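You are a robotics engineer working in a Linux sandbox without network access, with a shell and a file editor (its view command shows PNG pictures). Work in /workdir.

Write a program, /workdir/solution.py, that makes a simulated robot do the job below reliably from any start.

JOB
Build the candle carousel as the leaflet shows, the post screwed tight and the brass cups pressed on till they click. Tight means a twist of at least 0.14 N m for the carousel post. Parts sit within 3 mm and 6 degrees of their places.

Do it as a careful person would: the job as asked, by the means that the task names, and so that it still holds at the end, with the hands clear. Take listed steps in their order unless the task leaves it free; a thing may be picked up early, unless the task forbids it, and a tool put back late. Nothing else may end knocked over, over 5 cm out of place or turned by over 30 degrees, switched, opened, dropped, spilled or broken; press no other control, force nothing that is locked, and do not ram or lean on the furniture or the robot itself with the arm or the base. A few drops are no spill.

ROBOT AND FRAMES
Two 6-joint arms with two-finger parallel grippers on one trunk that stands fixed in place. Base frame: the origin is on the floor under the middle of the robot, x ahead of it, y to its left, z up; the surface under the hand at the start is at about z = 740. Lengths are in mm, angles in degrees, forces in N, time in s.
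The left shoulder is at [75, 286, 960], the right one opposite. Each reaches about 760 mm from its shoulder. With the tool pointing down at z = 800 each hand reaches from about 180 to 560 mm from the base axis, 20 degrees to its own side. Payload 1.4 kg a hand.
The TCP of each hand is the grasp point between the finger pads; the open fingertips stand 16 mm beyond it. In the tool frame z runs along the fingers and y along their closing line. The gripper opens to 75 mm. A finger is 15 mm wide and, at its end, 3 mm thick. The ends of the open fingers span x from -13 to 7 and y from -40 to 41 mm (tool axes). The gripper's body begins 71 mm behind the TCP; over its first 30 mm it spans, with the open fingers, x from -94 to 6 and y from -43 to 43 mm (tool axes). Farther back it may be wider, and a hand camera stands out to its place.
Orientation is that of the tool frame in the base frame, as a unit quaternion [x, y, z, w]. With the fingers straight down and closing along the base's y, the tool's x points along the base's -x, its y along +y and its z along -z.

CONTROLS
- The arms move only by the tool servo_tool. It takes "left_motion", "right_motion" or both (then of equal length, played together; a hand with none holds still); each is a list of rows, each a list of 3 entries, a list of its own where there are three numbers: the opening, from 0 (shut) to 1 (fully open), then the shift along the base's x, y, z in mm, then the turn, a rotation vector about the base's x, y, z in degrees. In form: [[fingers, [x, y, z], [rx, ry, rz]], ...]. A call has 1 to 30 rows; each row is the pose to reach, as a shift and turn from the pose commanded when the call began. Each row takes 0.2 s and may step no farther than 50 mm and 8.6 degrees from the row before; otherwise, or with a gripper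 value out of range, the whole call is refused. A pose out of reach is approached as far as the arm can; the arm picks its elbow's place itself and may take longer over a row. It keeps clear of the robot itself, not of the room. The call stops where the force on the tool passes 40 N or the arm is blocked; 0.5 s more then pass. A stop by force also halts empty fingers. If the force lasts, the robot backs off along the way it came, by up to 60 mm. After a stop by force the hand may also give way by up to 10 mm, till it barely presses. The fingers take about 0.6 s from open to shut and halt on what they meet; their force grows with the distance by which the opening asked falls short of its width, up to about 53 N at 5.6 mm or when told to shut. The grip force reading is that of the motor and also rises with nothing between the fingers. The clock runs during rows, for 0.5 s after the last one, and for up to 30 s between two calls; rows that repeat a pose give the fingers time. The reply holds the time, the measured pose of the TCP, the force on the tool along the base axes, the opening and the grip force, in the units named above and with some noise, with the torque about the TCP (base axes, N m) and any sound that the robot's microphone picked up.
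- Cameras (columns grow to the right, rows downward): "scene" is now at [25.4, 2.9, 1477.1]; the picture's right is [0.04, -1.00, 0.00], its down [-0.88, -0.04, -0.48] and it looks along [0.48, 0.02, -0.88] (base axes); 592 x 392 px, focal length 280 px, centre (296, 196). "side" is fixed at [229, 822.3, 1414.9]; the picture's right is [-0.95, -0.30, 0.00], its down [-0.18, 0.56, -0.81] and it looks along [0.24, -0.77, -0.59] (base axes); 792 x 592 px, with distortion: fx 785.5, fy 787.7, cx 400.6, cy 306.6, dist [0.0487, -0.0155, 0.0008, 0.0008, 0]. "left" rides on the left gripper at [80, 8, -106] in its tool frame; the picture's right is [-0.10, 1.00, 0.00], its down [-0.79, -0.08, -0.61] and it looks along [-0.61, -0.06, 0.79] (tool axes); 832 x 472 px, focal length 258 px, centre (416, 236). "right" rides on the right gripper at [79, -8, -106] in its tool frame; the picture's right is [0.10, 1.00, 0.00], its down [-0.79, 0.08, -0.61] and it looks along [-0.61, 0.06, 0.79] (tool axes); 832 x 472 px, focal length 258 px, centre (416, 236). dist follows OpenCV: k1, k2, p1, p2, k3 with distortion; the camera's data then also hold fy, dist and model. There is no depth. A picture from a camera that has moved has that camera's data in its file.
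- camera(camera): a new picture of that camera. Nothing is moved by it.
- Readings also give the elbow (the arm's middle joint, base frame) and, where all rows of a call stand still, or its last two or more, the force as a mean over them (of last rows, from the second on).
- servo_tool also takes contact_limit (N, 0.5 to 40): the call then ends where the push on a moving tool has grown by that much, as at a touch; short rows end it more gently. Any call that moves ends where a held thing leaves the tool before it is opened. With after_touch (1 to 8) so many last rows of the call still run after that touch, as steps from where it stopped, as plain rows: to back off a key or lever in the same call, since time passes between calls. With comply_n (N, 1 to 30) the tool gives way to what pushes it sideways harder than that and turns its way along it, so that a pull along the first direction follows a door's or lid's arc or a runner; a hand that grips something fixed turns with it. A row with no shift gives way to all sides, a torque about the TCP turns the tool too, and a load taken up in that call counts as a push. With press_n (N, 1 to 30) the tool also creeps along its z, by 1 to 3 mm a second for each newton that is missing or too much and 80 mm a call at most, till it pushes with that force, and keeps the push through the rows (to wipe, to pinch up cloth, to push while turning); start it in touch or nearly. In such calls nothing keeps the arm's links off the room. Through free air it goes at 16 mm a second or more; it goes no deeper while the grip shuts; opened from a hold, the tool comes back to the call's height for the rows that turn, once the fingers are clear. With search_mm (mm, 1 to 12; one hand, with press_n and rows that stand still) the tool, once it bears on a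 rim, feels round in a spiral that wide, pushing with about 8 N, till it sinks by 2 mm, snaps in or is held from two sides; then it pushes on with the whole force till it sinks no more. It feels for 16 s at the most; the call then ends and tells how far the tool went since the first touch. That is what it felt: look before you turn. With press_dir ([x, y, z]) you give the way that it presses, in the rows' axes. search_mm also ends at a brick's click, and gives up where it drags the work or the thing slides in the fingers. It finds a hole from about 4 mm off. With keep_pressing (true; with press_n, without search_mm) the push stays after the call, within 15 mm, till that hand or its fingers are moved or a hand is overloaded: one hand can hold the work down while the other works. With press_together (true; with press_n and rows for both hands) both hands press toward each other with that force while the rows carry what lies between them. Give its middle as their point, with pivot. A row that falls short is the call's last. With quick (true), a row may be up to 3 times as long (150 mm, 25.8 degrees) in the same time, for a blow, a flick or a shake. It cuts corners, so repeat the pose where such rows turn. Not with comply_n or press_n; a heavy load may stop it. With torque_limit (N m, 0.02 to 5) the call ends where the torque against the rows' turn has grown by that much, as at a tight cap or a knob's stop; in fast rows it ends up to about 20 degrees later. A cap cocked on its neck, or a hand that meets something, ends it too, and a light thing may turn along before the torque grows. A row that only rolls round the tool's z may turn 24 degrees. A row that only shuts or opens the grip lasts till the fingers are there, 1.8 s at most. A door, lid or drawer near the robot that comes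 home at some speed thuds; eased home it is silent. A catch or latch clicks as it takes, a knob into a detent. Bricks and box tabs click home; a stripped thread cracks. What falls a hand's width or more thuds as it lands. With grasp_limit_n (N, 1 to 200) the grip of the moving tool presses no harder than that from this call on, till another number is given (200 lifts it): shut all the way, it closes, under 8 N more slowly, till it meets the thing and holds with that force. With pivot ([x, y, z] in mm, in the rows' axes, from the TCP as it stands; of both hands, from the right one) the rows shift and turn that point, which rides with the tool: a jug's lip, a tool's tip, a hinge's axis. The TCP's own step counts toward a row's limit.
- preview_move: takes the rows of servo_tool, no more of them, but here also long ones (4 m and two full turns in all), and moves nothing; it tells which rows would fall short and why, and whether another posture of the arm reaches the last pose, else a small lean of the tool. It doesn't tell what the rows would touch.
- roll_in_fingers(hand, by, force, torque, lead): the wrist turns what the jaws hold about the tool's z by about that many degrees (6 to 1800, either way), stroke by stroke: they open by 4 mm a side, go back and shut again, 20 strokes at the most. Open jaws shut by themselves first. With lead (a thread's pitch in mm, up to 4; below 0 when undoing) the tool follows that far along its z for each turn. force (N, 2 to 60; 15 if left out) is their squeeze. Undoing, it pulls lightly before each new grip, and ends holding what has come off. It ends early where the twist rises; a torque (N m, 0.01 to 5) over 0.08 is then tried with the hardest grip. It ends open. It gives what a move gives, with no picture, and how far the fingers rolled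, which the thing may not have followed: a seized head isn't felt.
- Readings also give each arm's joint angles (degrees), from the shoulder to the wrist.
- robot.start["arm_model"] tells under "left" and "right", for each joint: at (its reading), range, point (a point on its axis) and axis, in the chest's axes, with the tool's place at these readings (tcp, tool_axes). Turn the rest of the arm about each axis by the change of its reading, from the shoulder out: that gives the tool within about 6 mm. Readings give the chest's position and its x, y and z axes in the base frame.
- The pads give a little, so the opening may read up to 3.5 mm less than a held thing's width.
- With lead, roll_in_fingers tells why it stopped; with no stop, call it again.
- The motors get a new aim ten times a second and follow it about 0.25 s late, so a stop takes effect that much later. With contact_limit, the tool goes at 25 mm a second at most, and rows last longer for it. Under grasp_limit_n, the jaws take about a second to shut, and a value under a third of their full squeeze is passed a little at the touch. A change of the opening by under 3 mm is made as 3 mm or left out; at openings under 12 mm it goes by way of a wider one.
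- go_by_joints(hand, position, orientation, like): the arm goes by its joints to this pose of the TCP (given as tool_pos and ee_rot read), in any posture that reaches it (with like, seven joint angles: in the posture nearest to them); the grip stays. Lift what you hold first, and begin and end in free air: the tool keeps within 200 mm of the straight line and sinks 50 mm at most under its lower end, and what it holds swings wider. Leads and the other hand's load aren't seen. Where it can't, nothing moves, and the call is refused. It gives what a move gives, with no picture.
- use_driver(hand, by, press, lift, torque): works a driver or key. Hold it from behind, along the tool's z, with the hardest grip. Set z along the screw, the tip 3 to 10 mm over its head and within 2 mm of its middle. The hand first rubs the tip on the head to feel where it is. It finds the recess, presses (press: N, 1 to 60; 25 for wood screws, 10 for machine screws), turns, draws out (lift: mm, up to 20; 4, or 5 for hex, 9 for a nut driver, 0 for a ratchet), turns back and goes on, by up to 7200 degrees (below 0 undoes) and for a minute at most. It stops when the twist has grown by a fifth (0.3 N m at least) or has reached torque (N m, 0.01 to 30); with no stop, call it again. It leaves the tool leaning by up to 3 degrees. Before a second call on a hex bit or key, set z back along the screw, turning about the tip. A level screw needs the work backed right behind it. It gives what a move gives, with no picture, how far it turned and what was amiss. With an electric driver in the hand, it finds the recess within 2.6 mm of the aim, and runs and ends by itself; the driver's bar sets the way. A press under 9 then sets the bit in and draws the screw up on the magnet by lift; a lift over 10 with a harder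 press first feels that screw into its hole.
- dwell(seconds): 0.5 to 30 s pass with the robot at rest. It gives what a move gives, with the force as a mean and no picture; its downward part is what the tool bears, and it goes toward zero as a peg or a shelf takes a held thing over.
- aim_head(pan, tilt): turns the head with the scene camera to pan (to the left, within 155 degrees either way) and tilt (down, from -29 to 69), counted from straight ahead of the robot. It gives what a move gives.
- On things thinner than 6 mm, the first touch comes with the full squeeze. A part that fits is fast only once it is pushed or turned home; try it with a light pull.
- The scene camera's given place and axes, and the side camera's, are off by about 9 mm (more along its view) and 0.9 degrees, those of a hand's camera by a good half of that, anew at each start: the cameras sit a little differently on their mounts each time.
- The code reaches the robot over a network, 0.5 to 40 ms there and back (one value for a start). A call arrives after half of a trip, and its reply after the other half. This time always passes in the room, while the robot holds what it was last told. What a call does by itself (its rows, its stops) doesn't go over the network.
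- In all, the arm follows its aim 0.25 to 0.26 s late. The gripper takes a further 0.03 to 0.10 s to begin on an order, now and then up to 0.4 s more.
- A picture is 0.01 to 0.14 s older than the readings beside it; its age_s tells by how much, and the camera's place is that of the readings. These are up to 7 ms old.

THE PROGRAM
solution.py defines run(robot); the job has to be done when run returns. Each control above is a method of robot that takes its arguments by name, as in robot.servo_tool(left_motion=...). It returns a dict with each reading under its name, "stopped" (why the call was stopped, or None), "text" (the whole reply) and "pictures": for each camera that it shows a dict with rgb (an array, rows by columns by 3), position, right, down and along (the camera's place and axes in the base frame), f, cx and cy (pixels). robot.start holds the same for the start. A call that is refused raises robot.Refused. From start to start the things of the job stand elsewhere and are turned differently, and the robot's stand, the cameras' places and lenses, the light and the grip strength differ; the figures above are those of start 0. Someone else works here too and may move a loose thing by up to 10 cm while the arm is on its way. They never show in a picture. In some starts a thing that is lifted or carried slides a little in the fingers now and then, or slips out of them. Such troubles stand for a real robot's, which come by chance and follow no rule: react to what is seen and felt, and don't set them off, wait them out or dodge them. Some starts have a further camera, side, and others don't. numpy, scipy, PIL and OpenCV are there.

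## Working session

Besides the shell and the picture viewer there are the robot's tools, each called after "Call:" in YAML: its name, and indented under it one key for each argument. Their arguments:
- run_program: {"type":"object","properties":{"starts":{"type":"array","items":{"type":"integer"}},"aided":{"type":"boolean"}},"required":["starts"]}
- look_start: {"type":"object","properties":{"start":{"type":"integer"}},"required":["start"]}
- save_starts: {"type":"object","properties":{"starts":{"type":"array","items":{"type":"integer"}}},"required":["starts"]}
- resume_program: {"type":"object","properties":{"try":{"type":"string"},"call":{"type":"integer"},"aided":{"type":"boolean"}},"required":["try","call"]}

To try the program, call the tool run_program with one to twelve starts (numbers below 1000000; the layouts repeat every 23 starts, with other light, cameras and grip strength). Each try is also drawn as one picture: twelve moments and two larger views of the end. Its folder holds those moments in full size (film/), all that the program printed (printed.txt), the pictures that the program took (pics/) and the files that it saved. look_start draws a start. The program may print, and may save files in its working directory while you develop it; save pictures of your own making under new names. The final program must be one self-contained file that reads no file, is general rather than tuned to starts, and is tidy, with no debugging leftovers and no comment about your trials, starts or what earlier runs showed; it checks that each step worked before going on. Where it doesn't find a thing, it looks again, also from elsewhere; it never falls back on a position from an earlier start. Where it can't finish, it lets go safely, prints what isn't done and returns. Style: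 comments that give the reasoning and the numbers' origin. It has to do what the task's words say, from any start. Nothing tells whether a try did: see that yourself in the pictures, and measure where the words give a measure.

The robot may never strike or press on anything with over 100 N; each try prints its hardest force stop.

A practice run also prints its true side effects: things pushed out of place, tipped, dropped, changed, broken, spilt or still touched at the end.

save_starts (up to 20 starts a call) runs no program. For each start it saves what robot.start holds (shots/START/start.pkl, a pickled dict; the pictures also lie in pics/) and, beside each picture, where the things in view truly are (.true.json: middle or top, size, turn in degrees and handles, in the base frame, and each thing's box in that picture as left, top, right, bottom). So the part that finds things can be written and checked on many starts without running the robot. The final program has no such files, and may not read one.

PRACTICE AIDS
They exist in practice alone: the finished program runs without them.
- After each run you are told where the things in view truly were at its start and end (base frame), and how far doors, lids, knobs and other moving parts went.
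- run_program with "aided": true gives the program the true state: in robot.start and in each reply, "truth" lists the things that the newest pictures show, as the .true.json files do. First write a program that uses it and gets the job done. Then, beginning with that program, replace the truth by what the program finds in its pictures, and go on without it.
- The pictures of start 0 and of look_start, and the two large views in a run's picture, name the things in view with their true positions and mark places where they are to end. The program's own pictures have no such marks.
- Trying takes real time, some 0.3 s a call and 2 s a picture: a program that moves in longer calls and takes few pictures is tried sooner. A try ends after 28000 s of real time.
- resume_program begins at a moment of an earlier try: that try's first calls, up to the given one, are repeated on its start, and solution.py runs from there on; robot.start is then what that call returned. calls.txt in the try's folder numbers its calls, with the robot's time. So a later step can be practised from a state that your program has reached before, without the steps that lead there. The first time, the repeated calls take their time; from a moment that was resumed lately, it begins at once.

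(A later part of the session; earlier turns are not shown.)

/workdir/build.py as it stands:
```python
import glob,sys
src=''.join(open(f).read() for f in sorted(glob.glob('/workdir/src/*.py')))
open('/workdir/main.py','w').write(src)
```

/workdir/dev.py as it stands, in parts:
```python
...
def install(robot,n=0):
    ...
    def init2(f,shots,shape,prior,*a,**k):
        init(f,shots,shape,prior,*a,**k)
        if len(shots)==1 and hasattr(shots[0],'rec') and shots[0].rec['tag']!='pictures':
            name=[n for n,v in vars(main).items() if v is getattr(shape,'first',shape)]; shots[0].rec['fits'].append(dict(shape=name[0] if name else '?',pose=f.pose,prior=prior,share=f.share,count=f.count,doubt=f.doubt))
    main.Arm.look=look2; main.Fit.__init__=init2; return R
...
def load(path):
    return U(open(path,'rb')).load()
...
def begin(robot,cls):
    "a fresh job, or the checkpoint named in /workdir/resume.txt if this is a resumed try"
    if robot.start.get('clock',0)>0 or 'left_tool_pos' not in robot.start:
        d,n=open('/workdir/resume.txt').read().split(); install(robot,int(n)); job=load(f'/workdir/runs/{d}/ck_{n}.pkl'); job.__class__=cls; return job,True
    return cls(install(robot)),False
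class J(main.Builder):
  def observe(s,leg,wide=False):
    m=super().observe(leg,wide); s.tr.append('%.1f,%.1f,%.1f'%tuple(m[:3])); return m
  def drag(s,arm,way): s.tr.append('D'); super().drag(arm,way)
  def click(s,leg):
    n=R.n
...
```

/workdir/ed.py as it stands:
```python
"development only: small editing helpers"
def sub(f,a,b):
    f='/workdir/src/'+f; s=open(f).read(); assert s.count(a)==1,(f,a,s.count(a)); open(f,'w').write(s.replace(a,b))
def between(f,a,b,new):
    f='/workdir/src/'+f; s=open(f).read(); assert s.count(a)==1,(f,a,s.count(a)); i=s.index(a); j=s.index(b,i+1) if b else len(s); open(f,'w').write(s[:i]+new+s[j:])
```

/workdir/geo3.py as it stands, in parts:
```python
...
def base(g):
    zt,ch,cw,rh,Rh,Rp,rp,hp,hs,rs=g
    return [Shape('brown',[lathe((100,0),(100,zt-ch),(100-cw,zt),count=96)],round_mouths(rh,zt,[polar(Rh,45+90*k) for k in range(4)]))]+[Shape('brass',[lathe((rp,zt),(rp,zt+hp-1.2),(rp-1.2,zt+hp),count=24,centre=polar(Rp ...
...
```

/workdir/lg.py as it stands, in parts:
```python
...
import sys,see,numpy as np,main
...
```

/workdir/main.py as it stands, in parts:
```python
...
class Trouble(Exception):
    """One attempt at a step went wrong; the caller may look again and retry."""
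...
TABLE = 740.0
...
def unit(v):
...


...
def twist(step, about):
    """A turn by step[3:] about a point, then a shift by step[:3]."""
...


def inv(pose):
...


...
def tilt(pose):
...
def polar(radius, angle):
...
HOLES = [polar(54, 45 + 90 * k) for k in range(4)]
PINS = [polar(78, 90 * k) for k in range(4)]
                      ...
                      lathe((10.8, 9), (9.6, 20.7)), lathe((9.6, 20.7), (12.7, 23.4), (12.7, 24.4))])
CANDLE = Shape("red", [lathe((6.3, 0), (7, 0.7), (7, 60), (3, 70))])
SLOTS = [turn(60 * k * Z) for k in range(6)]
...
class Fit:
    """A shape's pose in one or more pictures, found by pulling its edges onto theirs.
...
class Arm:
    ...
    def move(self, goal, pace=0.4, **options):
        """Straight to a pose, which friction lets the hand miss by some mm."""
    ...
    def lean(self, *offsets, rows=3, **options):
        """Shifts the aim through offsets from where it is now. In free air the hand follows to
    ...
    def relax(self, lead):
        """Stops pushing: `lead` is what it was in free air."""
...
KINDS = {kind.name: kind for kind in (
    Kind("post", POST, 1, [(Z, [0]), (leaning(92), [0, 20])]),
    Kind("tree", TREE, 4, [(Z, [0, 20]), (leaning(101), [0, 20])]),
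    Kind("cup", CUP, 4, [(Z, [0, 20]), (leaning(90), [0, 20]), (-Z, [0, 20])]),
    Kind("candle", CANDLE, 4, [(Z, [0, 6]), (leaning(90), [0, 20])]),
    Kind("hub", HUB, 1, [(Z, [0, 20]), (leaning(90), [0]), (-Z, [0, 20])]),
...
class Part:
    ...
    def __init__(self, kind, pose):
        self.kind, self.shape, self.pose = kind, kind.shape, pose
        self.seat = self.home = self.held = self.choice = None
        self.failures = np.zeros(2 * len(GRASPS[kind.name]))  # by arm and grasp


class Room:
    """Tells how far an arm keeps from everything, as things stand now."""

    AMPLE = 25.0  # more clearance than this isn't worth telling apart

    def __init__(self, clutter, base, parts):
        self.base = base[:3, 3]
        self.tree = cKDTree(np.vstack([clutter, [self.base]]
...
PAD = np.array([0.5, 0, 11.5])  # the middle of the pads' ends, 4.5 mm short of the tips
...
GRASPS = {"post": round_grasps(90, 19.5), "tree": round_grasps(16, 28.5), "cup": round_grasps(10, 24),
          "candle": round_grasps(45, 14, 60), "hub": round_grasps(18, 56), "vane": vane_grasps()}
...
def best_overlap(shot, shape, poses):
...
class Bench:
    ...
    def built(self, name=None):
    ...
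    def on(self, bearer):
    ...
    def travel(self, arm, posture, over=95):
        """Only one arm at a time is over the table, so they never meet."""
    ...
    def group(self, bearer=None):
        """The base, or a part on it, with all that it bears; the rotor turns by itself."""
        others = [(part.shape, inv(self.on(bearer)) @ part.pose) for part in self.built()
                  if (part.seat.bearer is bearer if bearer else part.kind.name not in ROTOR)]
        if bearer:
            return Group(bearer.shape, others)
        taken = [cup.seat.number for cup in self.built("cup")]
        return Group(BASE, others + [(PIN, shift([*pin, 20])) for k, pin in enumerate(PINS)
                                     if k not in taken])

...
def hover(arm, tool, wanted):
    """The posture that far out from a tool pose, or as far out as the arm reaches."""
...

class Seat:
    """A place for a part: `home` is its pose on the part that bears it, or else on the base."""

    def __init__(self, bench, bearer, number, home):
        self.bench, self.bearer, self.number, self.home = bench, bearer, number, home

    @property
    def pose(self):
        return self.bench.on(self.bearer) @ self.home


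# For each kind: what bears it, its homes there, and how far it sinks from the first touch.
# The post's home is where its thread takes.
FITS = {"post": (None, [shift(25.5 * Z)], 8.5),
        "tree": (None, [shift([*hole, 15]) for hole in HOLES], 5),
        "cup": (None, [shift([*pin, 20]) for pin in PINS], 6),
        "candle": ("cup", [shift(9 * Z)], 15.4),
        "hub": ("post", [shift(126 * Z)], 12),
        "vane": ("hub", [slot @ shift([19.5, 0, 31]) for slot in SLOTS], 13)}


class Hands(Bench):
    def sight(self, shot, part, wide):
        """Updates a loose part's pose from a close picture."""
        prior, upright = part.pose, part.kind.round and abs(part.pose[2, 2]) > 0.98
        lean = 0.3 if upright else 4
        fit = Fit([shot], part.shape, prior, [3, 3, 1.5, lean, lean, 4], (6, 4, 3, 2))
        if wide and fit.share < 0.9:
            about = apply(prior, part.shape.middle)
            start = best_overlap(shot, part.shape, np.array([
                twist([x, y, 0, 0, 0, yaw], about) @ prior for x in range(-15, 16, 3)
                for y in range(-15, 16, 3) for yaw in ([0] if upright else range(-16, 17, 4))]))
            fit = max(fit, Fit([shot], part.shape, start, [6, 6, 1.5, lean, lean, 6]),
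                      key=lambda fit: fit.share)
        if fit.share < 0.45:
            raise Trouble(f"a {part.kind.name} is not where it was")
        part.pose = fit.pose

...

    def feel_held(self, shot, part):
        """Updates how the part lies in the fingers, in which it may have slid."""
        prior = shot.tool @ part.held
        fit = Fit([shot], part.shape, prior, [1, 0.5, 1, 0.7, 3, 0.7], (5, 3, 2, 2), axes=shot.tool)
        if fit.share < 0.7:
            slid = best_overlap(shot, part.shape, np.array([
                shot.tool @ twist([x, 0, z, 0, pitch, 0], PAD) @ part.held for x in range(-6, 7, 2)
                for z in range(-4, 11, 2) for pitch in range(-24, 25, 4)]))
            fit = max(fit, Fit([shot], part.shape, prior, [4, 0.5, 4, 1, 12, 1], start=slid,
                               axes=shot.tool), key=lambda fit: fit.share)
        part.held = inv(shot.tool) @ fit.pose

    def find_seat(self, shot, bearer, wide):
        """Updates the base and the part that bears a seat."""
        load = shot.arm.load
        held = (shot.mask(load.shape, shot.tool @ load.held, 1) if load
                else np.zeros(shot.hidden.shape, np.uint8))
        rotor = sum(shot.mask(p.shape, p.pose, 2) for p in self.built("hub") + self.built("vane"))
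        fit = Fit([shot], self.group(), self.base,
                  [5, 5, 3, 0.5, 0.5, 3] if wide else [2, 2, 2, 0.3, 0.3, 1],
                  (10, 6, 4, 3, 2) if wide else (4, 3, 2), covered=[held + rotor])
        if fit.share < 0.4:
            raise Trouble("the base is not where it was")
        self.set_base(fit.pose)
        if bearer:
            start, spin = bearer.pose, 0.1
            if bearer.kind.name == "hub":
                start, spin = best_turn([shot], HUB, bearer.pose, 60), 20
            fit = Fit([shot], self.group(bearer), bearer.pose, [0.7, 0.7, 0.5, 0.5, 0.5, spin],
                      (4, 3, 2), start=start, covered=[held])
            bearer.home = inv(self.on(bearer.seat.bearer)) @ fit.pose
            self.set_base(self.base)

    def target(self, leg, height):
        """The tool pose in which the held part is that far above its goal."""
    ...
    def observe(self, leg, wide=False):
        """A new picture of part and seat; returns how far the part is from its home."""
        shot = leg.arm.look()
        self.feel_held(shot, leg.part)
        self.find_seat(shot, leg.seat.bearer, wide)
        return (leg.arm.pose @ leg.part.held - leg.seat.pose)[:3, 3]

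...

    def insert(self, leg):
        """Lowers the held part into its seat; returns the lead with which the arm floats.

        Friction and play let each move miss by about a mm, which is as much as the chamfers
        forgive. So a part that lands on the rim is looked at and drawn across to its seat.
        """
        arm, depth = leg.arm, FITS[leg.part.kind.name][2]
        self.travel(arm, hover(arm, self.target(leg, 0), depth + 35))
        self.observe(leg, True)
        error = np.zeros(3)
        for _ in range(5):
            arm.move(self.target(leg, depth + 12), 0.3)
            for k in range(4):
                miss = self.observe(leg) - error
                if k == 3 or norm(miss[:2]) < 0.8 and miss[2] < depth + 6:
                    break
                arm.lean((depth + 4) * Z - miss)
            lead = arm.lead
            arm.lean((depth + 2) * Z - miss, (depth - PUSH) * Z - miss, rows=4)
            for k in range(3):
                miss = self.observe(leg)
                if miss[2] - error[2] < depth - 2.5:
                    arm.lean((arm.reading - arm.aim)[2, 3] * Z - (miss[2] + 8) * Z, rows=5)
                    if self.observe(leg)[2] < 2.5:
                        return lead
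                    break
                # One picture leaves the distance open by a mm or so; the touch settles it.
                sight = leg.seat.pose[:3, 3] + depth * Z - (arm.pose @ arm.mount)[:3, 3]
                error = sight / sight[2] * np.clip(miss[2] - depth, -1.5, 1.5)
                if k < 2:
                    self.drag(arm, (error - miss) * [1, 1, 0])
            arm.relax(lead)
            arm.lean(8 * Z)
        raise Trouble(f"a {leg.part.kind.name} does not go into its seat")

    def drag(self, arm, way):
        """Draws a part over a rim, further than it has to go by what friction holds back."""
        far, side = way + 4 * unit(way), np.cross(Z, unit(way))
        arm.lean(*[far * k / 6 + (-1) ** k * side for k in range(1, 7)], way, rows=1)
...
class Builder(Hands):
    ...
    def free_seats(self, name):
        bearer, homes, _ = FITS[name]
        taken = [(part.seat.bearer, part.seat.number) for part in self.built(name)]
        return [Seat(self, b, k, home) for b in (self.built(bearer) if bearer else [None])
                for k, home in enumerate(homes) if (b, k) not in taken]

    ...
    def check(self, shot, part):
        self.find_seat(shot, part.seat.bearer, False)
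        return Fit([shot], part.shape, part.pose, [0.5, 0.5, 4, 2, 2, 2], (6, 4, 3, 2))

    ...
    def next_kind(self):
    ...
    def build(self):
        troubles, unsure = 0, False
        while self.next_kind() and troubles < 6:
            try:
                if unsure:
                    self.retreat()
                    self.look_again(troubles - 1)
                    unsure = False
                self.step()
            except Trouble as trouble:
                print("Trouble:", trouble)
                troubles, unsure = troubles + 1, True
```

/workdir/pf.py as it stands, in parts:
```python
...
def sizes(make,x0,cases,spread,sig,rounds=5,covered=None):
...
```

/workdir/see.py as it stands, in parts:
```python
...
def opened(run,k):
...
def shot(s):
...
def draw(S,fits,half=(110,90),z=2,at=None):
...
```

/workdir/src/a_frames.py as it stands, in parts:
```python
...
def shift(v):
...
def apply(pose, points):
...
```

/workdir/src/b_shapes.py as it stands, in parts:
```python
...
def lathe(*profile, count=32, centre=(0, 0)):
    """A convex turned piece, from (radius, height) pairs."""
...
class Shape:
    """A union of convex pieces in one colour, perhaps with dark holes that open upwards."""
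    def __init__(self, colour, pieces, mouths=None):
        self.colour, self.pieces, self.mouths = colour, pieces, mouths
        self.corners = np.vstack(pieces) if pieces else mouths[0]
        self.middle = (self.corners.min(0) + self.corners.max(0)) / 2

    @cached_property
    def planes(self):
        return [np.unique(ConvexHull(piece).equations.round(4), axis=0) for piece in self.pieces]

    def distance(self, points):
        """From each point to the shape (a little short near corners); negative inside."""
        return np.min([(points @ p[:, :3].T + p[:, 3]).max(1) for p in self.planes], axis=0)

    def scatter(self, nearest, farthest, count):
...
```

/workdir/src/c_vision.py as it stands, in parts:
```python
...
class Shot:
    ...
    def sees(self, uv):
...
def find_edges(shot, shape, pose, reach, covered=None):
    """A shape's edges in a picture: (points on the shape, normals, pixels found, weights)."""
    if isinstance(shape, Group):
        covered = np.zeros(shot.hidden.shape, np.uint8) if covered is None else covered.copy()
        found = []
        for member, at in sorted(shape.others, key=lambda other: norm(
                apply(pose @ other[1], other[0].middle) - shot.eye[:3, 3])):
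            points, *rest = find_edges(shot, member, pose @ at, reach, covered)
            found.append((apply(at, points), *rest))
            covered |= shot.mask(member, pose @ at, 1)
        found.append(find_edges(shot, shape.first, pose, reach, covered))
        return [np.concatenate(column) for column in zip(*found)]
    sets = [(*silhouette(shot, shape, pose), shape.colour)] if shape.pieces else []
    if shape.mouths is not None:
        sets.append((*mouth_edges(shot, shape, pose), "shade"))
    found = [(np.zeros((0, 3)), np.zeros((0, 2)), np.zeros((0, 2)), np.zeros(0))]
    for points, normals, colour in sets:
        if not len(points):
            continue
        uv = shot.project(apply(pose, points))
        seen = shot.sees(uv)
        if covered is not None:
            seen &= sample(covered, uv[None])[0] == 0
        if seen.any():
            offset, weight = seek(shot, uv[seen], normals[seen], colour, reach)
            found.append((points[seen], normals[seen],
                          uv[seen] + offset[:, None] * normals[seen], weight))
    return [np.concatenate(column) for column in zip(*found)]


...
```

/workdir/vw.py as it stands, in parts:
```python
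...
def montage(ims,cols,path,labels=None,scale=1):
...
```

View /workdir/v/a.png

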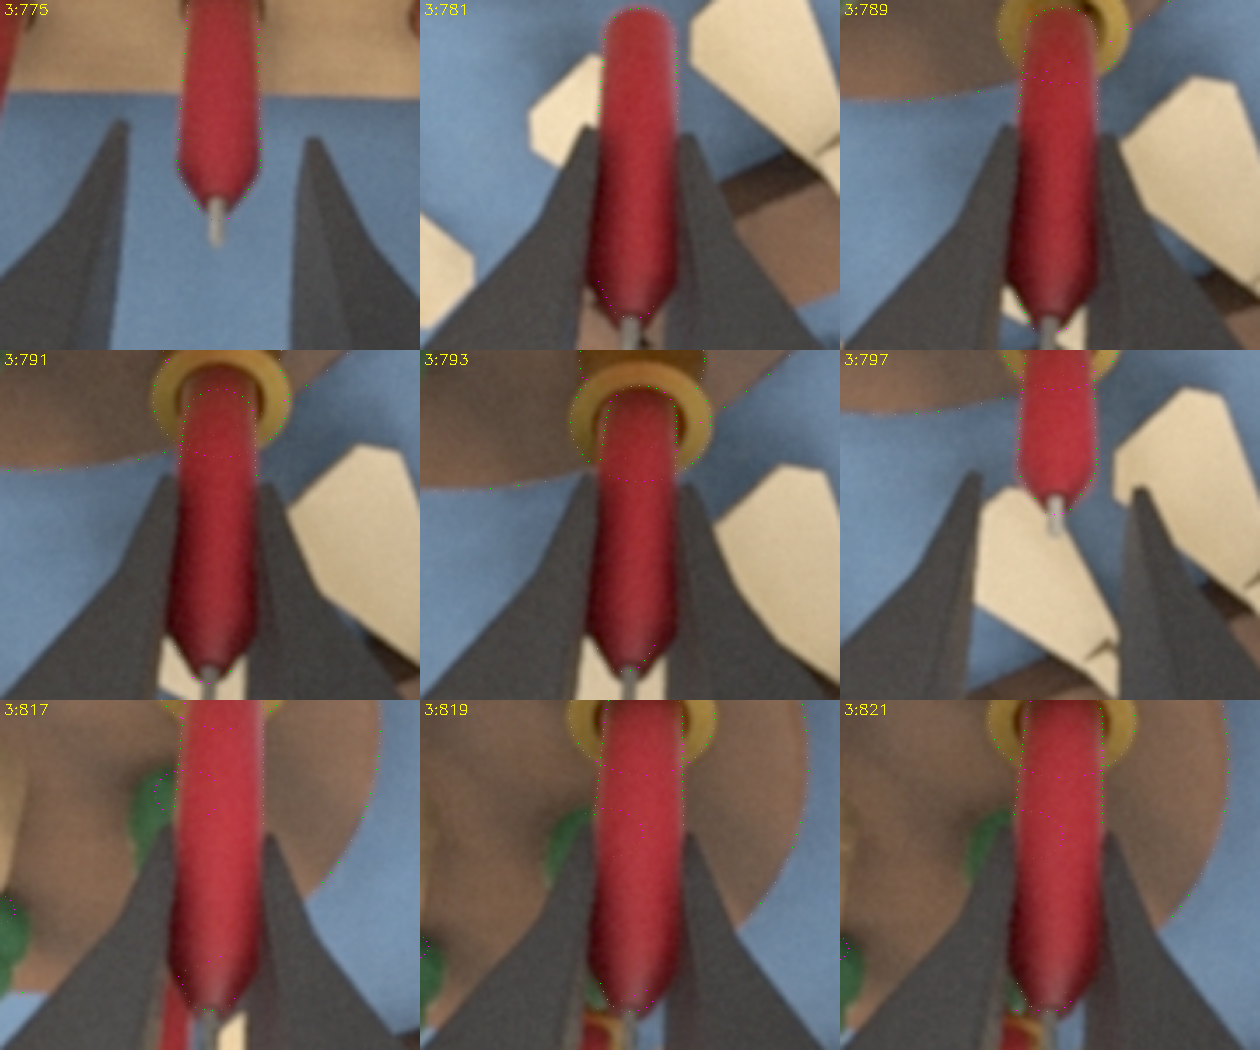

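```bash
cd /workdir && grep -l search_mm runs/*/calls.txt; python see.py 23 0 | awk '$1>=451 && $1<=490' | cut -c1-220; python lg.py 23 0 460 485 100 | cut -c1-200
```

```text
451 r install BASE 0.90/507 [ 0.6 -0.2  1.4  0.1 -0.1 -0.1] TREE 0.89/72 [ 0.  -0.3  0.1 -0.2 -0.   0.1]
453 r take TREE 0.74/92 [-0.5 -1.  -4.7  0.1 -0.1 -0.3] TREE 0.75/95 [ 3.8  1.6 -1.9  0.  -0.1  7.2]
456 r take TREE 0.75/92 [ 5.3  0.7 -3.6 -0.  -0.  -0.8]
464 r observe TREE 0.62/77 [ 0.3 -0.1 -0.1  0.1 -0.2 -0. ] TREE 0.74/80 [-3.7 -3.3 -0.1 -4.9  6.1  0.1] BASE 0.88/388 [-0.4  1.4 -1.8 -0.4  0.8  0.3]
466 r observe TREE 0.63/81 [-0.1 -0.4  0.  -0.5  0.2  0. ] TREE 0.63/84 [-0.7 -1.4  0.1 -1.7  0.9  0.1] BASE 0.83/368 [ 1.1 -1.1 -0.1 -0.2  0.3 -0.3]
468 r observe TREE 0.56/84 [-0.2 -0.4 -0.1 -0.4  0.2  0. ] TREE 0.57/82 [-1.  -1.2  0.  -1.9  1.6  0.1] BASE 0.78/322 [ 0.1 -0.2 -0.5 -0.1  0.1 -0.3]
470 r observe TREE 0.61/85 [ 0.3  0.2 -0.1 -0.1  0.   0. ] TREE 0.59/86 [ 0.9  0.8 -0.3  0.2 -0.3 -0. ] BASE 0.76/318 [-0.5  0.8  0.6 -0.   0.   0.3]
472 r observe TREE 0.57/84 [ 0.1  0.1 -0.  -0.1 -0.1  0. ] TREE 0.58/85 [ 0.4  0.4 -0.1  0.3 -0.6 -0. ] BASE 0.76/325 [-0.  -0.   0.3 -0.   0.  -0. ]
474 r observe TREE 0.60/84 [-0.2 -0.1  0.3 -0.3  0.5  0. ] TREE 0.58/84 [-0.2 -0.1  0.2 -0.4  0.6  0. ] BASE 0.74/332 [-0.  -0.3 -1.3 -0.1  0.1  0.1]
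476 r observe TREE 0.60/84 [-0.2 -0.   0.   0.2  0.3 -0. ] TREE 0.60/84 [-0.2  0.   0.   0.3  0.2 -0. ] BASE 0.70/337 [-1.2  0.5  0.3 -0.2  0.1  0. ]
478 r observe TREE 0.56/82 [-1.3 -1.1 -0.1 -1.2  1.6  0. ] TREE 0.57/83 [-2.8 -2.2  0.1 -2.3  3.2  0.1] BASE 0.73/294 [-0.1  0.2  0.1 -0.   0.2 -0.1]
482 r observe TREE 0.55/83 [ 0.7  0.2  0.2  0.3 -1.  -0. ] TREE 0.57/84 [ 2.6  1.9  0.2  2.  -2.8 -0.1] BASE 0.73/361 [ 1.6 -1.3  0.1 -0.  -0.1  0. ]
484 r observe TREE 0.54/81 [-0.2 -0.2 -0.  -0.  -0.  -0. ] TREE 0.57/83 [-1.5 -1.5 -0.1 -1.4  1.3  0.1] BASE 0.73/324 [-0.7  0.4  0.5  0.1 -0.   0.1]
486 r observe TREE 0.61/82 [-0.1 -0.1  0.  -0.1  0.2  0. ] TREE 0.62/77 [-0.7 -0.6  0.  -0.6  0.8  0.1] BASE 0.72/316 [ 0.3 -0.2  0.2 -0.   0.  -0.1]
488 r observe TREE 0.57/83 [ 0.1  0.  -0.   0.1 -0.2 -0. ] TREE 0.57/83 [-0.3 -0.3 -0.1 -0.2  0.1  0. ] BASE 0.73/323 [ 0.3 -0.2 -0.1 -0.  -0.  -0.1]
490 r observe TREE 0.58/78 [-1.4 -0.8  0.4 -1.7  3.3  0.1] TREE 0.57/80 [-2.1 -1.4  0.4 -2.5  4.3  0.2] BASE 0.69/325 [-1.   0.7 -0.8 -0.1  0.1  0.3]
460 r 2x o42 [-1.9  0.5 -0.5]  t707.6 [ 414.7 -320.   765.4] F [ 1.9  0.1 -0.6] Mz 0.0 w 42.7 
461 r 2x o0 [0. 0. 0.] {'grasp_limit_n': 25} t709.3 [ 414.7 -319.7  765.3] F [-0.5  0.  -0.1] Mz 0.0 w 28.1 
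462 r 5x o0 [ 0.5 -0.3 29.3]  t710.9 [ 412.7 -319.5  792.2] F [-0.2  0.5 -1. ] Mz 0.0 w 28.1 
463 r 16x o0 [-11.2 278.9  27.3]  t714.6 [403.4 -39.5 822.8] F [0.9 0.3 1. ] Mz 0.02 w 28.1 
465 r 11x o0 [  1.2   3.1 -24.3]  t717.6 [405.4 -38.2 798.9] F [-0.5 -0.1  1.6] Mz -0.01 w 28.1 
467 r 3x o0 [ 0.8  0.8 -8.3]  t718.8 [406.3 -38.  790.7] F [-2.  -1.4  1.7] Mz -0.06 w 28.1 
469 r 3x o0 [ 1.5  1.6 -0.2]  t720.1 [406.4 -36.6 789.2] F [-1.2 -0.3 -0.4] Mz 0.03 w 28.1 
471 r 3x o0 [0.8 0.6 1.9]  t721.4 [406.9 -35.9 789.8] F [-0.1 -0.9 -0.4] Mz -0.01 w 28.1 
473 r 8x o0 [ -0.9   0.2 -14.6]  t723.7 [409.9 -33.7 788.1] F [-4.3 -4.  11.6] Mz 0.05 w 28.1 
475 r 7x o0 [-7.5 -5.6 -0.1]  t725.7 [408.7 -33.6 788.1] F [-0.8 -0.5  2.8] Mz 0.02 w 28.1 
477 r 7x o0 [-8.3 -6.3 -0.1]  t727.8 [399.8 -40.8 786.6] F [-3.3 -2.2  4.4] Mz 0.02 w 28.1 
479 r 2x o0 [ 9.3  6.9 11.5]  t728.9 [400.3 -40.  787.2] F [-1.2 -1.2  0.2] Mz -0.05 w 28.1 
480 r 3x o0 [ 0.1 -0.3  8. ]  t730.0 [400.7 -41.  793.3] F [ 2.2  1.7 -2.8] Mz 0.0 w 28.1 
481 r 5x o0 [5.8 4.4 1.9]  t731.6 [406.4 -35.8 797.3] F [-0.9  1.   0.1] Mz 0.01 w 28.1 
483 r 3x o0 [-2.5 -3.8 -6.9]  t732.8 [404.4 -38.3 792.3] F [ 0.5 -0.5  0.1] Mz -0.04 w 28.1 
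485 r 3x o0 [ 1.   0.4 -1.5]  t734.1 [404.3 -39.  789.9] F [-0.2  0.1 -0.1] Mz -0.03 w 28.1 
```

```bash
cd /workdir && python see.py 23 0 456 464 472 474 478 490 h=55 z=3.2 c=3; for d in runs/*; do python - <<E
import pickle,os
p='$d/dev.pkl'
if os.path.exists(p):
    try:
        D=pickle.load(open(p,'rb')); n=[l[0] for l in D['log'] if 'search_mm' in l[2]]
        if n: print('$d',n)
    except Exception as e: pass
E
done
```

```text
runs/009_start3 [163]
```

View /workdir/v/a.png

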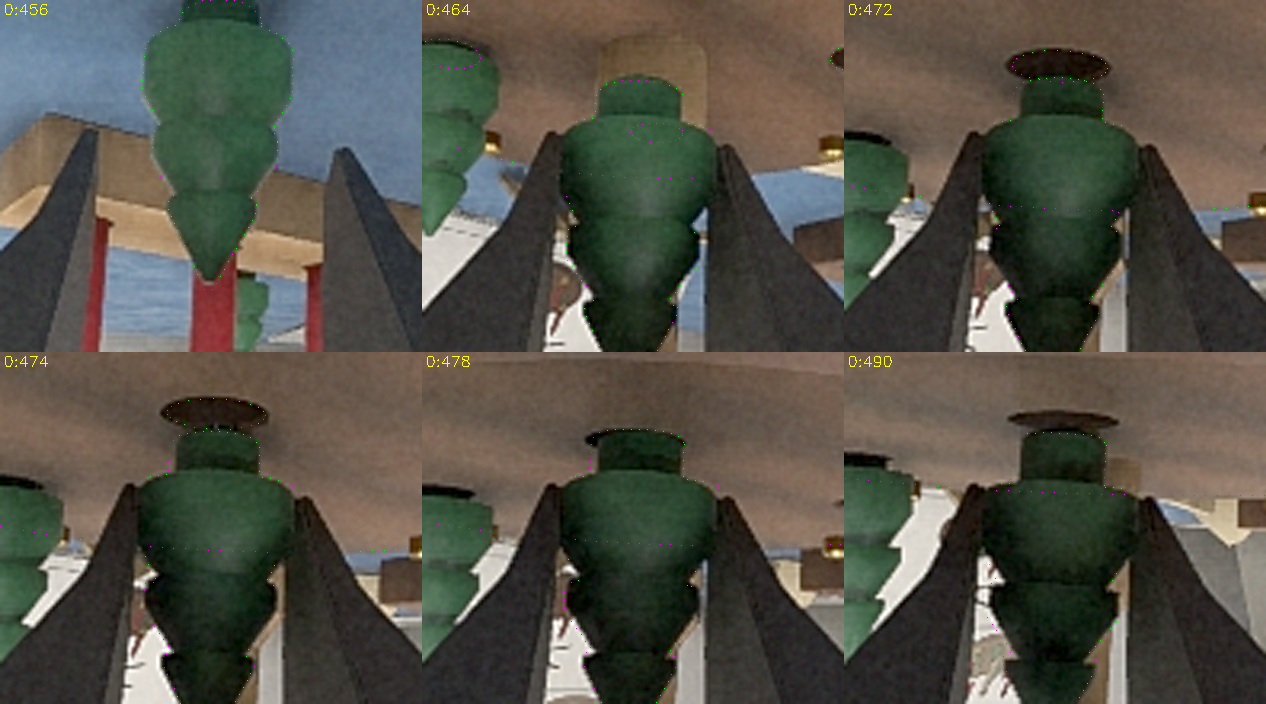

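```bash
cd /workdir && python lg.py 9 3 155 170 600 | cut -c1-700; cat runs/009_start3/printed.txt | tail -20 | cut -c1-200; python lg.py 23 0 185 215 100 | cut -c1-200
```

```text
162 r 2x o0 [0. 0. 0.] {'grasp_limit_n': 200} t200.8 [306.5 -50.1 791.2] F [-0.6  0.2 -0.9] Mz -0.01 w 22.8 stops so far: 1, the hardest at 40 N
163 r 3x o0 [0. 0. 0.] {'press_n': 30, 'search_mm': 4} t218.3 [305.  -51.4 783.4] F [-1.9 -1.2  9.4] Mz 0.05 w 22.8 the right tool went since the first touch: [-0.3, 0.1, 0.0] | stops so far: 1, the hardest at 40 N
165 r 15x o0 [0. 0. 0.] {'press_n': 30} t221.8 [304.7 -51.7 781.6] F [-5.6 -5.2 29.3] Mz -0.03 w 22.8 heard: snap | stops so far: 1, the hardest at 40 N
167 r 10x o0 [0. 0. 0.] {'press_n': 1} t224.4 [304.9 -51.6 782.8] F [-1.3  0.4  5.5] Mz -0.05 w 22.8 stops so far: 1, the hardest at 40 N
168 r 1x o0 [0. 0. 3.]  t225.1 [304.7 -51.4 782.9] F [0.6 0.9 4.2] Mz -0.02 w 22.8 stops so far: 1, the hardest at 40 N
169 r 1x o0 [0. 0. 3.]  t225.8 [304.7 -51.4 783. ] F [0.2 0.7 1.9] Mz -0.04 w 22.8 stops so far: 1, the hardest at 40 N
170 r 1x o0 [0. 0. 3.]  t226.5 [305.6 -52.3 783.1] F [-0.4  0.3 -2.1] Mz -0.01 w 22.8 stops so far: 1, the hardest at 40 N
185 r 2x o42 [-1.3  0.  -0.5]  t350.0 [ 284.7 -187.5  768.7] F [-0.4  0.6  0.9] Mz 0.02 w 41.6 
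186 r 2x o0 [0. 0. 0.] {'grasp_limit_n': 25} t351.9 [ 284.8 -187.9  768.2] F [ 0.6  0.5 -0.3] Mz -0.03 w 27.5 
187 r 4x o0 [ 1.1 -0.8 29.3]  t353.2 [ 283.6 -189.3  795.4] F [ 0.5  0.4 -1.1] Mz -0.01 w 27.5 
188 r 22x o0 [124.  226.3  30. ]  t358.2 [410.4  38.1 830.5] F [-0.9 -0.4  0.4] Mz 0.0 w 27.5 
190 r 3x o0 [ -1.9   1.1 -28.5]  t359.6 [407.4  37.8 799.8] F [-4.2 -5.2  0.1] Mz 0.02 w 27.5 
192 r 3x o0 [-0.5  1.4 -7.3]  t360.8 [406.9  40.6 794.4] F [0.8 0.1 0.3] Mz -0.01 w 27.5 
194 r 3x o0 [-0.8 -1.4 -2.7]  t362.1 [407.4  38.9 793. ] F [-0.1  0.6  1.1] Mz 0.03 w 27.5 
196 r 8x o0 [ -0.6   0.1 -17.3]  t364.3 [406.6  38.9 786.8] F [0.7 1.4 5.5] Mz 0.0 w 27.5 
198 r 7x o0 [-0.6  0.7 -0. ]  t366.4 [406.5  38.9 786.9] F [0.1 1.6 5.5] Mz 0.0 w 27.5 
200 r 7x o0 [-0.5  0.8  0. ]  t368.5 [406.6  39.  786.9] F [1.  0.6 5.1] Mz -0.02 w 27.5 
202 r 2x o0 [ 1.2 -1.7 11.4]  t369.5 [407.   38.2 787.9] F [-0.3 -2.2  0.5] Mz -0.03 w 27.5 
203 r 3x o0 [-0. -0.  8.]  t370.6 [406.5  37.9 790. ] F [-0.1  0.   0.5] Mz 0.0 w 27.5 
204 r 3x o0 [2.  1.  6.7]  t371.8 [408.5  39.2 798.6] F [-0.9 -1.4 -0.3] Mz -0.03 w 27.5 
206 r 3x o0 [-1.9 -0.7 -6.6]  t373.0 [406.5  38.5 790. ] F [ 1.4  2.4 -0.2] Mz -0.01 w 27.5 
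208 r 3x o0 [0.  1.  1.9]  t374.3 [406.3  38.3 790.4] F [ 0.  -0.7  0.1] Mz 0.02 w 27.5 
210 r 3x o0 [-0.1  1.1  1.3]  t375.5 [408.   41.  795.6] F [ 4.6  4.1 -0.7] Mz 0.04 w 27.5 
212 r 8x o0 [ -2.   -0.8 -19.9]  t377.7 [406.4  38.9 787.3] F [1.7 2.3 5. ] Mz 0.05 w 27.5 
214 r 7x o0 [-0.1  0.8  0. ]  t379.8 [406.6  38.8 787.1] F [1.  1.9 5.7] Mz -0.03 w 27.5 
```

```bash
cd /workdir && cat pf.py f5.py; cat vw.py | head -30; python see.py 23 3 775 802 781 809 797 825 h=75 z=2.3 c=3
```

```text
"development only: fits a shape's sizes to (shot, pose) pairs; each pose may shift a little"
from main import *
np.set_printoptions(precision=2,suppress=True,linewidth=190)
def sizes(make,x0,cases,spread,sig,rounds=5,covered=None):
    x=np.array(x0,float); poses=[p for s,p in cases]
    for it in range(rounds):
        S=make(x); H=np.diag(1/np.array(sig,float)**2); g=H@(np.array(x0)-x); sh=[]
        for i,(shots,p0) in enumerate(cases):
            cov=covered[i] if covered else None
            f=Fit(shots,S,p0,spread,(4,3,2) if it<2 else (2,),start=poses[i],covered=cov); poses[i]=f.pose; sh.append(f.share)
            J=[];M=[];W=[];P=[]
            for s,e in zip(shots,f.edges):
                if not len(e[0]): continue
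                miss,slope=edge_equations(s,f.pose,e,apply(f.pose,S.middle)); uv=s.project(apply(f.pose,e[0])); cols=[]
                def outline(S2):
                    a=[silhouette(s,S2,f.pose,.3)[0]] if S2.pieces else []
                    if S2.mouths is not None: a.append(mouth_edges(s,S2,f.pose)[0])
                    o=s.project(apply(f.pose,np.vstack(a))); k=cKDTree(o).query(uv)[1]; return ((o[k]-uv)*e[1]).sum(1)
                for j in range(len(x)):
                    d=np.eye(len(x))[j]*.3; cols.append((outline(make(x+d))-outline(make(x-d)))/.6)
                J.append(np.array(cols).T); M.append(miss); W.append(e[3]/(1+(miss/.8)**2)**2/.5); P.append(slope)
            if not J: continue
            J,M,W,P=map(np.concatenate,(J,M,W,P)); K=np.diag(1/np.array(spread,float)**2); A=P.T*W@P+K; B=P.T*W@J
            H+=J.T*W@J-B.T@np.linalg.solve(A,B); g-=J.T@(W*M)
        x+=np.clip(np.linalg.solve(H,g),-1,1); print(x,np.sqrt(np.diag(inv(H))),np.mean(sh).round(2))
    return x,poses
from pf import *
import see,vw
cases=[];cov=[]
for k in (0,3):
    D=see.opened(18,k)
    for s in D['shots']:
        F={f['shape']:f for f in s['fits']}
        if s['tag']=='carry' and 'TREE' in F:
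            S=see.shot(s); b=F['BASE']['pose']; h=min(HOLES,key=lambda h:norm(apply(b,[*h,15])-F['TREE']['pose'][:3,3])); cases.append(([S],b@shift([*h,15]))); cov.append([S.mask(Shape('x',[lathe((11,0),(11,5.5))]),cases[-1][1])*(1-S.mask(Shape('x',[lathe((15,9),(15,12))]),cases[-1][1]))])
n=len(cases)
make=lambda x: Shape('green',[lathe((x[0]-1,0),(x[0],1),(x[0],x[1])),lathe((x[2],x[1]),(x[2],x[3]),(x[4],x[5])),lathe((x[6],x[5]),(x[6],x[7]),(x[8],x[9])),lathe((x[10],x[9]),(x[10],x[11]),(.8,x[12]))])
x0=[8,10.5,14.5,18.3,10.7,27.7,12,31.2,6.6,40.1,8.5,42.5,56]
x,P=sizes(make,x0,cases,[.3,.3,.2,.2,.2,.1],[.1]+[2]*12,8,cov)
ims=[see.draw(c[0][0],[(make(x),p)],(50,60),2.5,apply(p,[0,0,25])) for c,p in zip(cases,P)]
vw.montage(ims[:8],4,'v/a.png'); print(np.array([gap(p,c[1])[:3] for c,p in zip(cases,P)]).T)
import cv2,numpy as np,glob,pickle,json,sys
def montage(ims,cols,path,labels=None,scale=1):
    ims=[cv2.resize(i,None,fx=scale,fy=scale,interpolation=cv2.INTER_CUBIC if scale>1 else cv2.INTER_AREA) if scale!=1 else i.copy() for i in ims]
    H=max(i.shape[0] for i in ims);W=max(i.shape[1] for i in ims)
    out=np.zeros((H*((len(ims)+cols-1)//cols),W*cols,3),np.uint8)
    for k,i in enumerate(ims):
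        if labels: cv2.putText(i,str(labels[k]),(3,14),0,0.5,(0,255,255),1)
        out[k//cols*H:k//cols*H+i.shape[0],k%cols*W:k%cols*W+i.shape[1]]=i
    cv2.imwrite(path,out)
def rundir(r): return sorted(glob.glob(f'/workdir/runs/{int(r):03d}_*'))[0]
def load(r):
    d=rundir(r); L=pickle.load(open(d+'/log.pkl','rb'))
    F=sorted([f for f in glob.glob(d+'/pics/*.png') if not f.split('/')[-1].startswith('000_')],key=lambda f:int(f.split('/')[-1].split('_')[0]))
    for p,f in zip(L[::-1],F[::-1]): p['file']=f; assert p['cam'] in f.split('/')[-1]
    return L
def bgr(p): return cv2.imread(p['file'])
def camof(p): return np.array(p['position'],float),np.array([p['right'],p['down'],p['along']],float).T
def proj(p,X,cam=None):
    c,C=cam or camof(p); x=(np.atleast_2d(X)-c)@C
    return x[:,:2]/x[:,2:]*p['f']+[p['cx']-.5,p['cy']-.5]
def rect(p,im,cen,half,res,cam=None):
    g=np.arange(-half,half,res); X,Y=np.meshgrid(g,g)
    P=np.stack([cen[0]-Y,cen[1]-X,cen[2]+0*X],-1).reshape(-1,3)
    uv=proj(p,P,cam).reshape(len(g),len(g),2).astype(np.float32)
    return cv2.remap(im,uv[...,0],uv[...,1],cv2.INTER_CUBIC)
```

View /workdir/v/a.png

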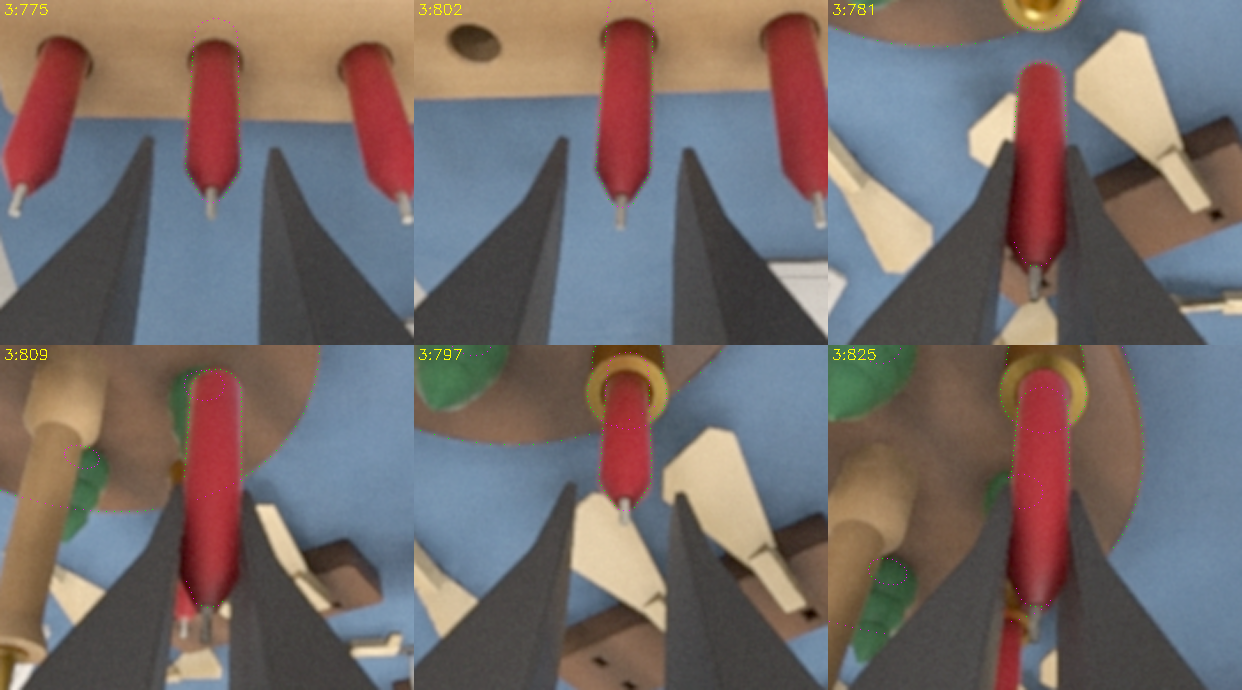

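```bash
cd /workdir && python - <<'E'
from ed import *
sub('b_shapes.py','''        self.middle = (self.corners.min(0) + self.corners.max(0)) / 2

''','''        self.middle = (self.corners.min(0) + self.corners.max(0)) / 2
        self.hidden_below = -np.inf

    def sunk(self, depth):
        """The same shape with its foot that deep in a hole, where no camera sees it."""
        shape = copy.copy(self)
        shape.hidden_below = self.corners[:, 2].min() + depth
        return shape

''')
sub('c_vision.py','''        seen = shot.sees(uv)
        if covered''','''        seen = shot.sees(uv) & (points[:, 2] > shape.hidden_below)
        if covered''')
E
python build.py; cat > f7.py <<'E'
from pf import *
import see,vw
D=see.opened(23,3); A=[];B=[]
for n in (781,783,785,809,811,813,825,827,913,915,917):
    s=D['by'].get(n)
    if s and any(f['shape']=='CANDLE' for f in s['fits']): A.append(([see.shot(s)],[f for f in s['fits'] if f['shape']=='CANDLE'][-1]['pose']))
for ns in ((772,775),(799,802)):
    p=[f for f in D['by'][ns[1]]['fits']][-1]['pose']; B.append(([see.shot(D['by'][n]) for n in ns],shift([*p[:2,3],746])))
make=lambda x: Shape('red',[lathe((x[0]-.7,0),(x[0],.7),(x[0],x[1]),(x[2],x[3]))])
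x,P=sizes(lambda x:make(x).sunk(14),[7,60,3,70],B,[3,3,.7,.3,.3,.1],[.05,3,1,2],6)
x,P2=sizes(make,[7,60,3,70],A,[3,3,3,3,3,3],[.05,3,1,2],6)
ims=[see.draw(c[0][-1],[(make(x),p)],(40,65),3,apply(p,[0,0,40])) for c,p in zip(B+A[::3],P+P2[::3])]
vw.montage(ims[:5],5,'v/a.png')
E
python f7.py
```

```text
[ 6.9 59.   2.2 69. ] [0.  0.8 0.6 1.5] 0.86
[ 6.9 58.   1.9 68.1] [0.  0.7 0.7 1.5] 0.88
[ 6.9 58.1  2.2 68.4] [0.  0.8 0.7 1.5] 0.9
[ 6.9 57.1  1.8 68.3] [0.  0.8 0.7 1.5] 0.89
[ 6.9 57.8  2.1 68.4] [0.  0.8 0.7 1.5] 0.91
[ 6.9 56.8  1.9 68. ] [0.  0.8 0.7 1.5] 0.89
[ 7.  61.   3.1 69.8] [0.  1.  0.4 0.8] 0.78
[ 7.  61.2  3.2 69.7] [0.  0.9 0.3 0.8] 0.82
[ 7.  61.3  3.2 69.5] [0.  0.9 0.3 0.8] 0.81
[ 7.  61.7  3.3 69.8] [0.  0.9 0.3 0.8] 0.82
[ 7.  61.   3.4 68.9] [0.  0.9 0.4 0.8] 0.82
[ 7.  61.3  3.3 69.4] [0.  0.9 0.3 0.8] 0.82
```

View /workdir/v/a.png

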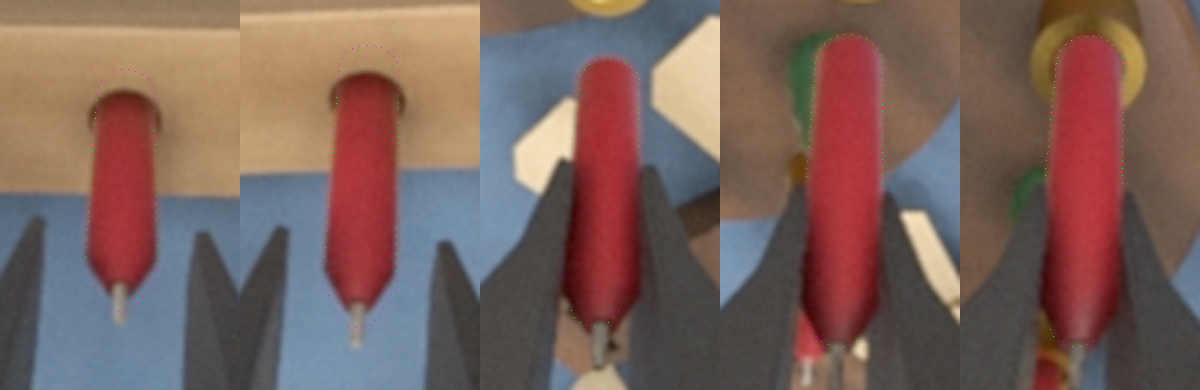

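```bash
cd /workdir && python - <<'E'
from ed import *
sub('b_shapes.py','(7, 60), (3, 70)','(7, 59.5), (2.6, 69.5)')
sub('g_world.py','''        self.failures = np.zeros(2 * len(GRASPS[kind.name]))  # by arm and grasp
''','''        self.failures = np.zeros(2 * len(GRASPS[kind.name]))  # by arm and grasp

    @property
    def showing(self):
        """Its shape without what is hidden in its seat, or in the candles' rack."""
        if self.seat:
            return self.shape.sunk(self.seat.hides)
        in_rack = self.shape is CANDLE and tilt(self.pose) < 10 and self.pose[2, 3] > TABLE + 2.5
        return self.shape.sunk(14) if in_rack else self.shape
''')
sub('i_bench.py','others = [(part.shape, inv(self.on(bearer))','others = [(part.showing, inv(self.on(bearer))')
between('j_handle.py','class Seat:','class Hands(Bench):','''# For each kind: what bears it, its homes there, and how far it sinks from the first touch.
# The post's home is where its thread takes.
FITS = {"post": (None, [shift(25.5 * Z)], 8.5),
        "tree": (None, [shift([*hole, 15]) for hole in HOLES], 5),
        "cup": (None, [shift([*pin, 20]) for pin in PINS], 6),
        "candle": ("cup", [shift(12 * Z)], 12.4),
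        "hub": ("post", [shift(126 * Z)], 12),
        "vane": ("hub", [slot @ shift([19.5, 0, 31]) for slot in SLOTS], 13)}


class Seat:
    """A place for a part: `home` is its pose on the part that bears it, or else on the base."""

    def __init__(self, bench, name, bearer, number):
        self.bench, self.bearer, self.number = bench, bearer, number
        self.home, self.depth = FITS[name][1][number], FITS[name][2]
        self.hides = self.depth if name in ("tree", "candle", "vane") else -1

    @property
    def pose(self):
        return self.bench.on(self.bearer) @ self.home


''')
sub('k_job.py','''[Seat(self, b, k, home) for b in (self.built(bearer) if bearer else [None])
                for k, home in enumerate(homes) if''','''[Seat(self, name, b, k) for b in (self.built(bearer) if bearer else [None])
                for k in range(len(homes)) if''')
sub('j_handle.py','fit = Fit([shot], part.shape, prior, [3, 3, 1.5,','fit = Fit([shot], part.showing, prior, [3, 3, 1.5,')
sub('j_handle.py','Fit([shot], part.shape, start, [6, 6, 1.5,','Fit([shot], part.showing, start, [6, 6, 1.5,')
between('j_handle.py','    def feel_held(','    def find_seat(','''    def feel_held(self, shot, part, sunk=-1):
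        """Updates how the part lies in the fingers, in which it may have slid."""
        prior, shape = shot.tool @ part.held, part.shape.sunk(sunk)
        fit = Fit([shot], shape, prior, [1, 0.5, 1, 0.7, 3, 0.7], (5, 3, 2, 2), axes=shot.tool)
        if fit.share < 0.7:
            slid = best_overlap(shot, shape, np.array([
                shot.tool @ twist([x, 0, z, 0, pitch, 0], PAD) @ part.held for x in range(-6, 7, 2)
                for z in range(-4, 11, 2) for pitch in range(-24, 25, 4)]))
            other = Fit([shot], shape, prior, [4, 0.5, 4, 1, 12, 1], start=slid, axes=shot.tool)
            fit = other if other.share > fit.share + 0.08 else fit
        part.held = inv(shot.tool) @ fit.pose

''')
sub('j_handle.py','''        self.feel_held(shot, leg.part)
        self.find_seat''','''        sunk = leg.seat.hides - (shot.tool @ leg.part.held - leg.seat.pose)[2, 3]
        self.feel_held(shot, leg.part, sunk + 1 if sunk > 2 and leg.seat.hides > 0 else -1)
        self.find_seat''')
between('j_handle.py','    def insert(self, leg):',None,'''    def insert(self, leg):
        """Lowers the held part into its seat; returns the lead with which the arm floats.

        Friction and play let a move miss by about a mm, which is more than the chamfers forgive.
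        But the same move misses alike each time, so a part that lands on the rim is looked at,
        lifted and set on again with the aim put right.
        """
        arm, depth = leg.arm, leg.seat.depth
        self.travel(arm, hover(arm, self.target(leg, 0), depth + 35))
        self.observe(leg, True)
        for _ in range(3):
            arm.move(self.target(leg, depth + 10), 0.3)
            miss, lead = self.observe(leg), arm.lead
            aside = 6 * unit(np.cross(Z, arm.pose[:3, 3] - arm.shoulder))
            over = (depth + 8) * Z - miss
            arm.lean(over + aside, over, over - (PUSH + 8) * Z)
            for k in range(8):
                miss = self.observe(leg)
                # One picture leaves the distance open by a mm or so; a touch settles it.
                sight = leg.seat.pose[:3, 3] + depth * Z - (arm.pose @ arm.mount)[:3, 3]
                sight /= sight[2]
                if miss[2] < depth - 2.2:
                    arm.lean((arm.reading - arm.aim)[2, 3] * Z - (miss[2] + 10) * Z, rows=5)
                    if self.observe(leg)[2] < 3.8:
                        return lead
                    break
                way = (sight * np.clip(miss[2] - depth + 0.3, -2, 2) - miss) * [1, 1, 0]
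                if k > 1:
                    way[:2] += polar(0.6, 137 * k)
                up = (PUSH + 8) * Z
                arm.lean(up, up + way + aside, up + way, way)
            arm.relax(lead)
            arm.lean((depth + 6 - miss[2]) * Z)
        raise Trouble(f"a {leg.part.kind.name} does not go into its seat")


PUSH = 10.0
''')
sub('k_job.py','return Fit([shot], part.shape, part.pose, [0.5','return Fit([shot], part.showing, part.pose, [0.5')
s=open('dev.py').read()
s=s.replace("if v is getattr(shape,'first',shape)]","if isinstance(v,main.Shape) and v.pieces is getattr(shape,'first',shape).pieces and v.mouths is getattr(shape,'first',shape).mouths]")
s=s.replace("  def drag(s,arm,way): s.tr.append('D'); super().drag(arm,way)\n","""  def next_kind(s):
    n=super().next_kind()
    if os.path.exists('/workdir/only.txt'):
      held=[a.load.kind.name for a in s.arms if a.load]; n=next(iter(held+[k for k in open('/workdir/only.txt').read().split() if len(s.built(k))<main.KINDS[k].count]),None)
    return n
""")
s=s.replace("job.__class__=cls; return","job.__class__=cls; [(setattr(p.seat,'hides',-1),setattr(p.seat,'depth',8.5)) for p in job.built('post')]; return")
open('dev.py','w').write(s)
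E
python build.py; echo "post hub vane" > only.txt; echo "023_start3 154" > resume.txt; sed -i 's/while self.next_kind() and troubles < 6/while self.next_kind() and troubles < 2/' main.py; cat solution.py
```

```text
import sys; sys.path.insert(0,'/workdir')
import dev
def run(robot): dev.go(robot)
```

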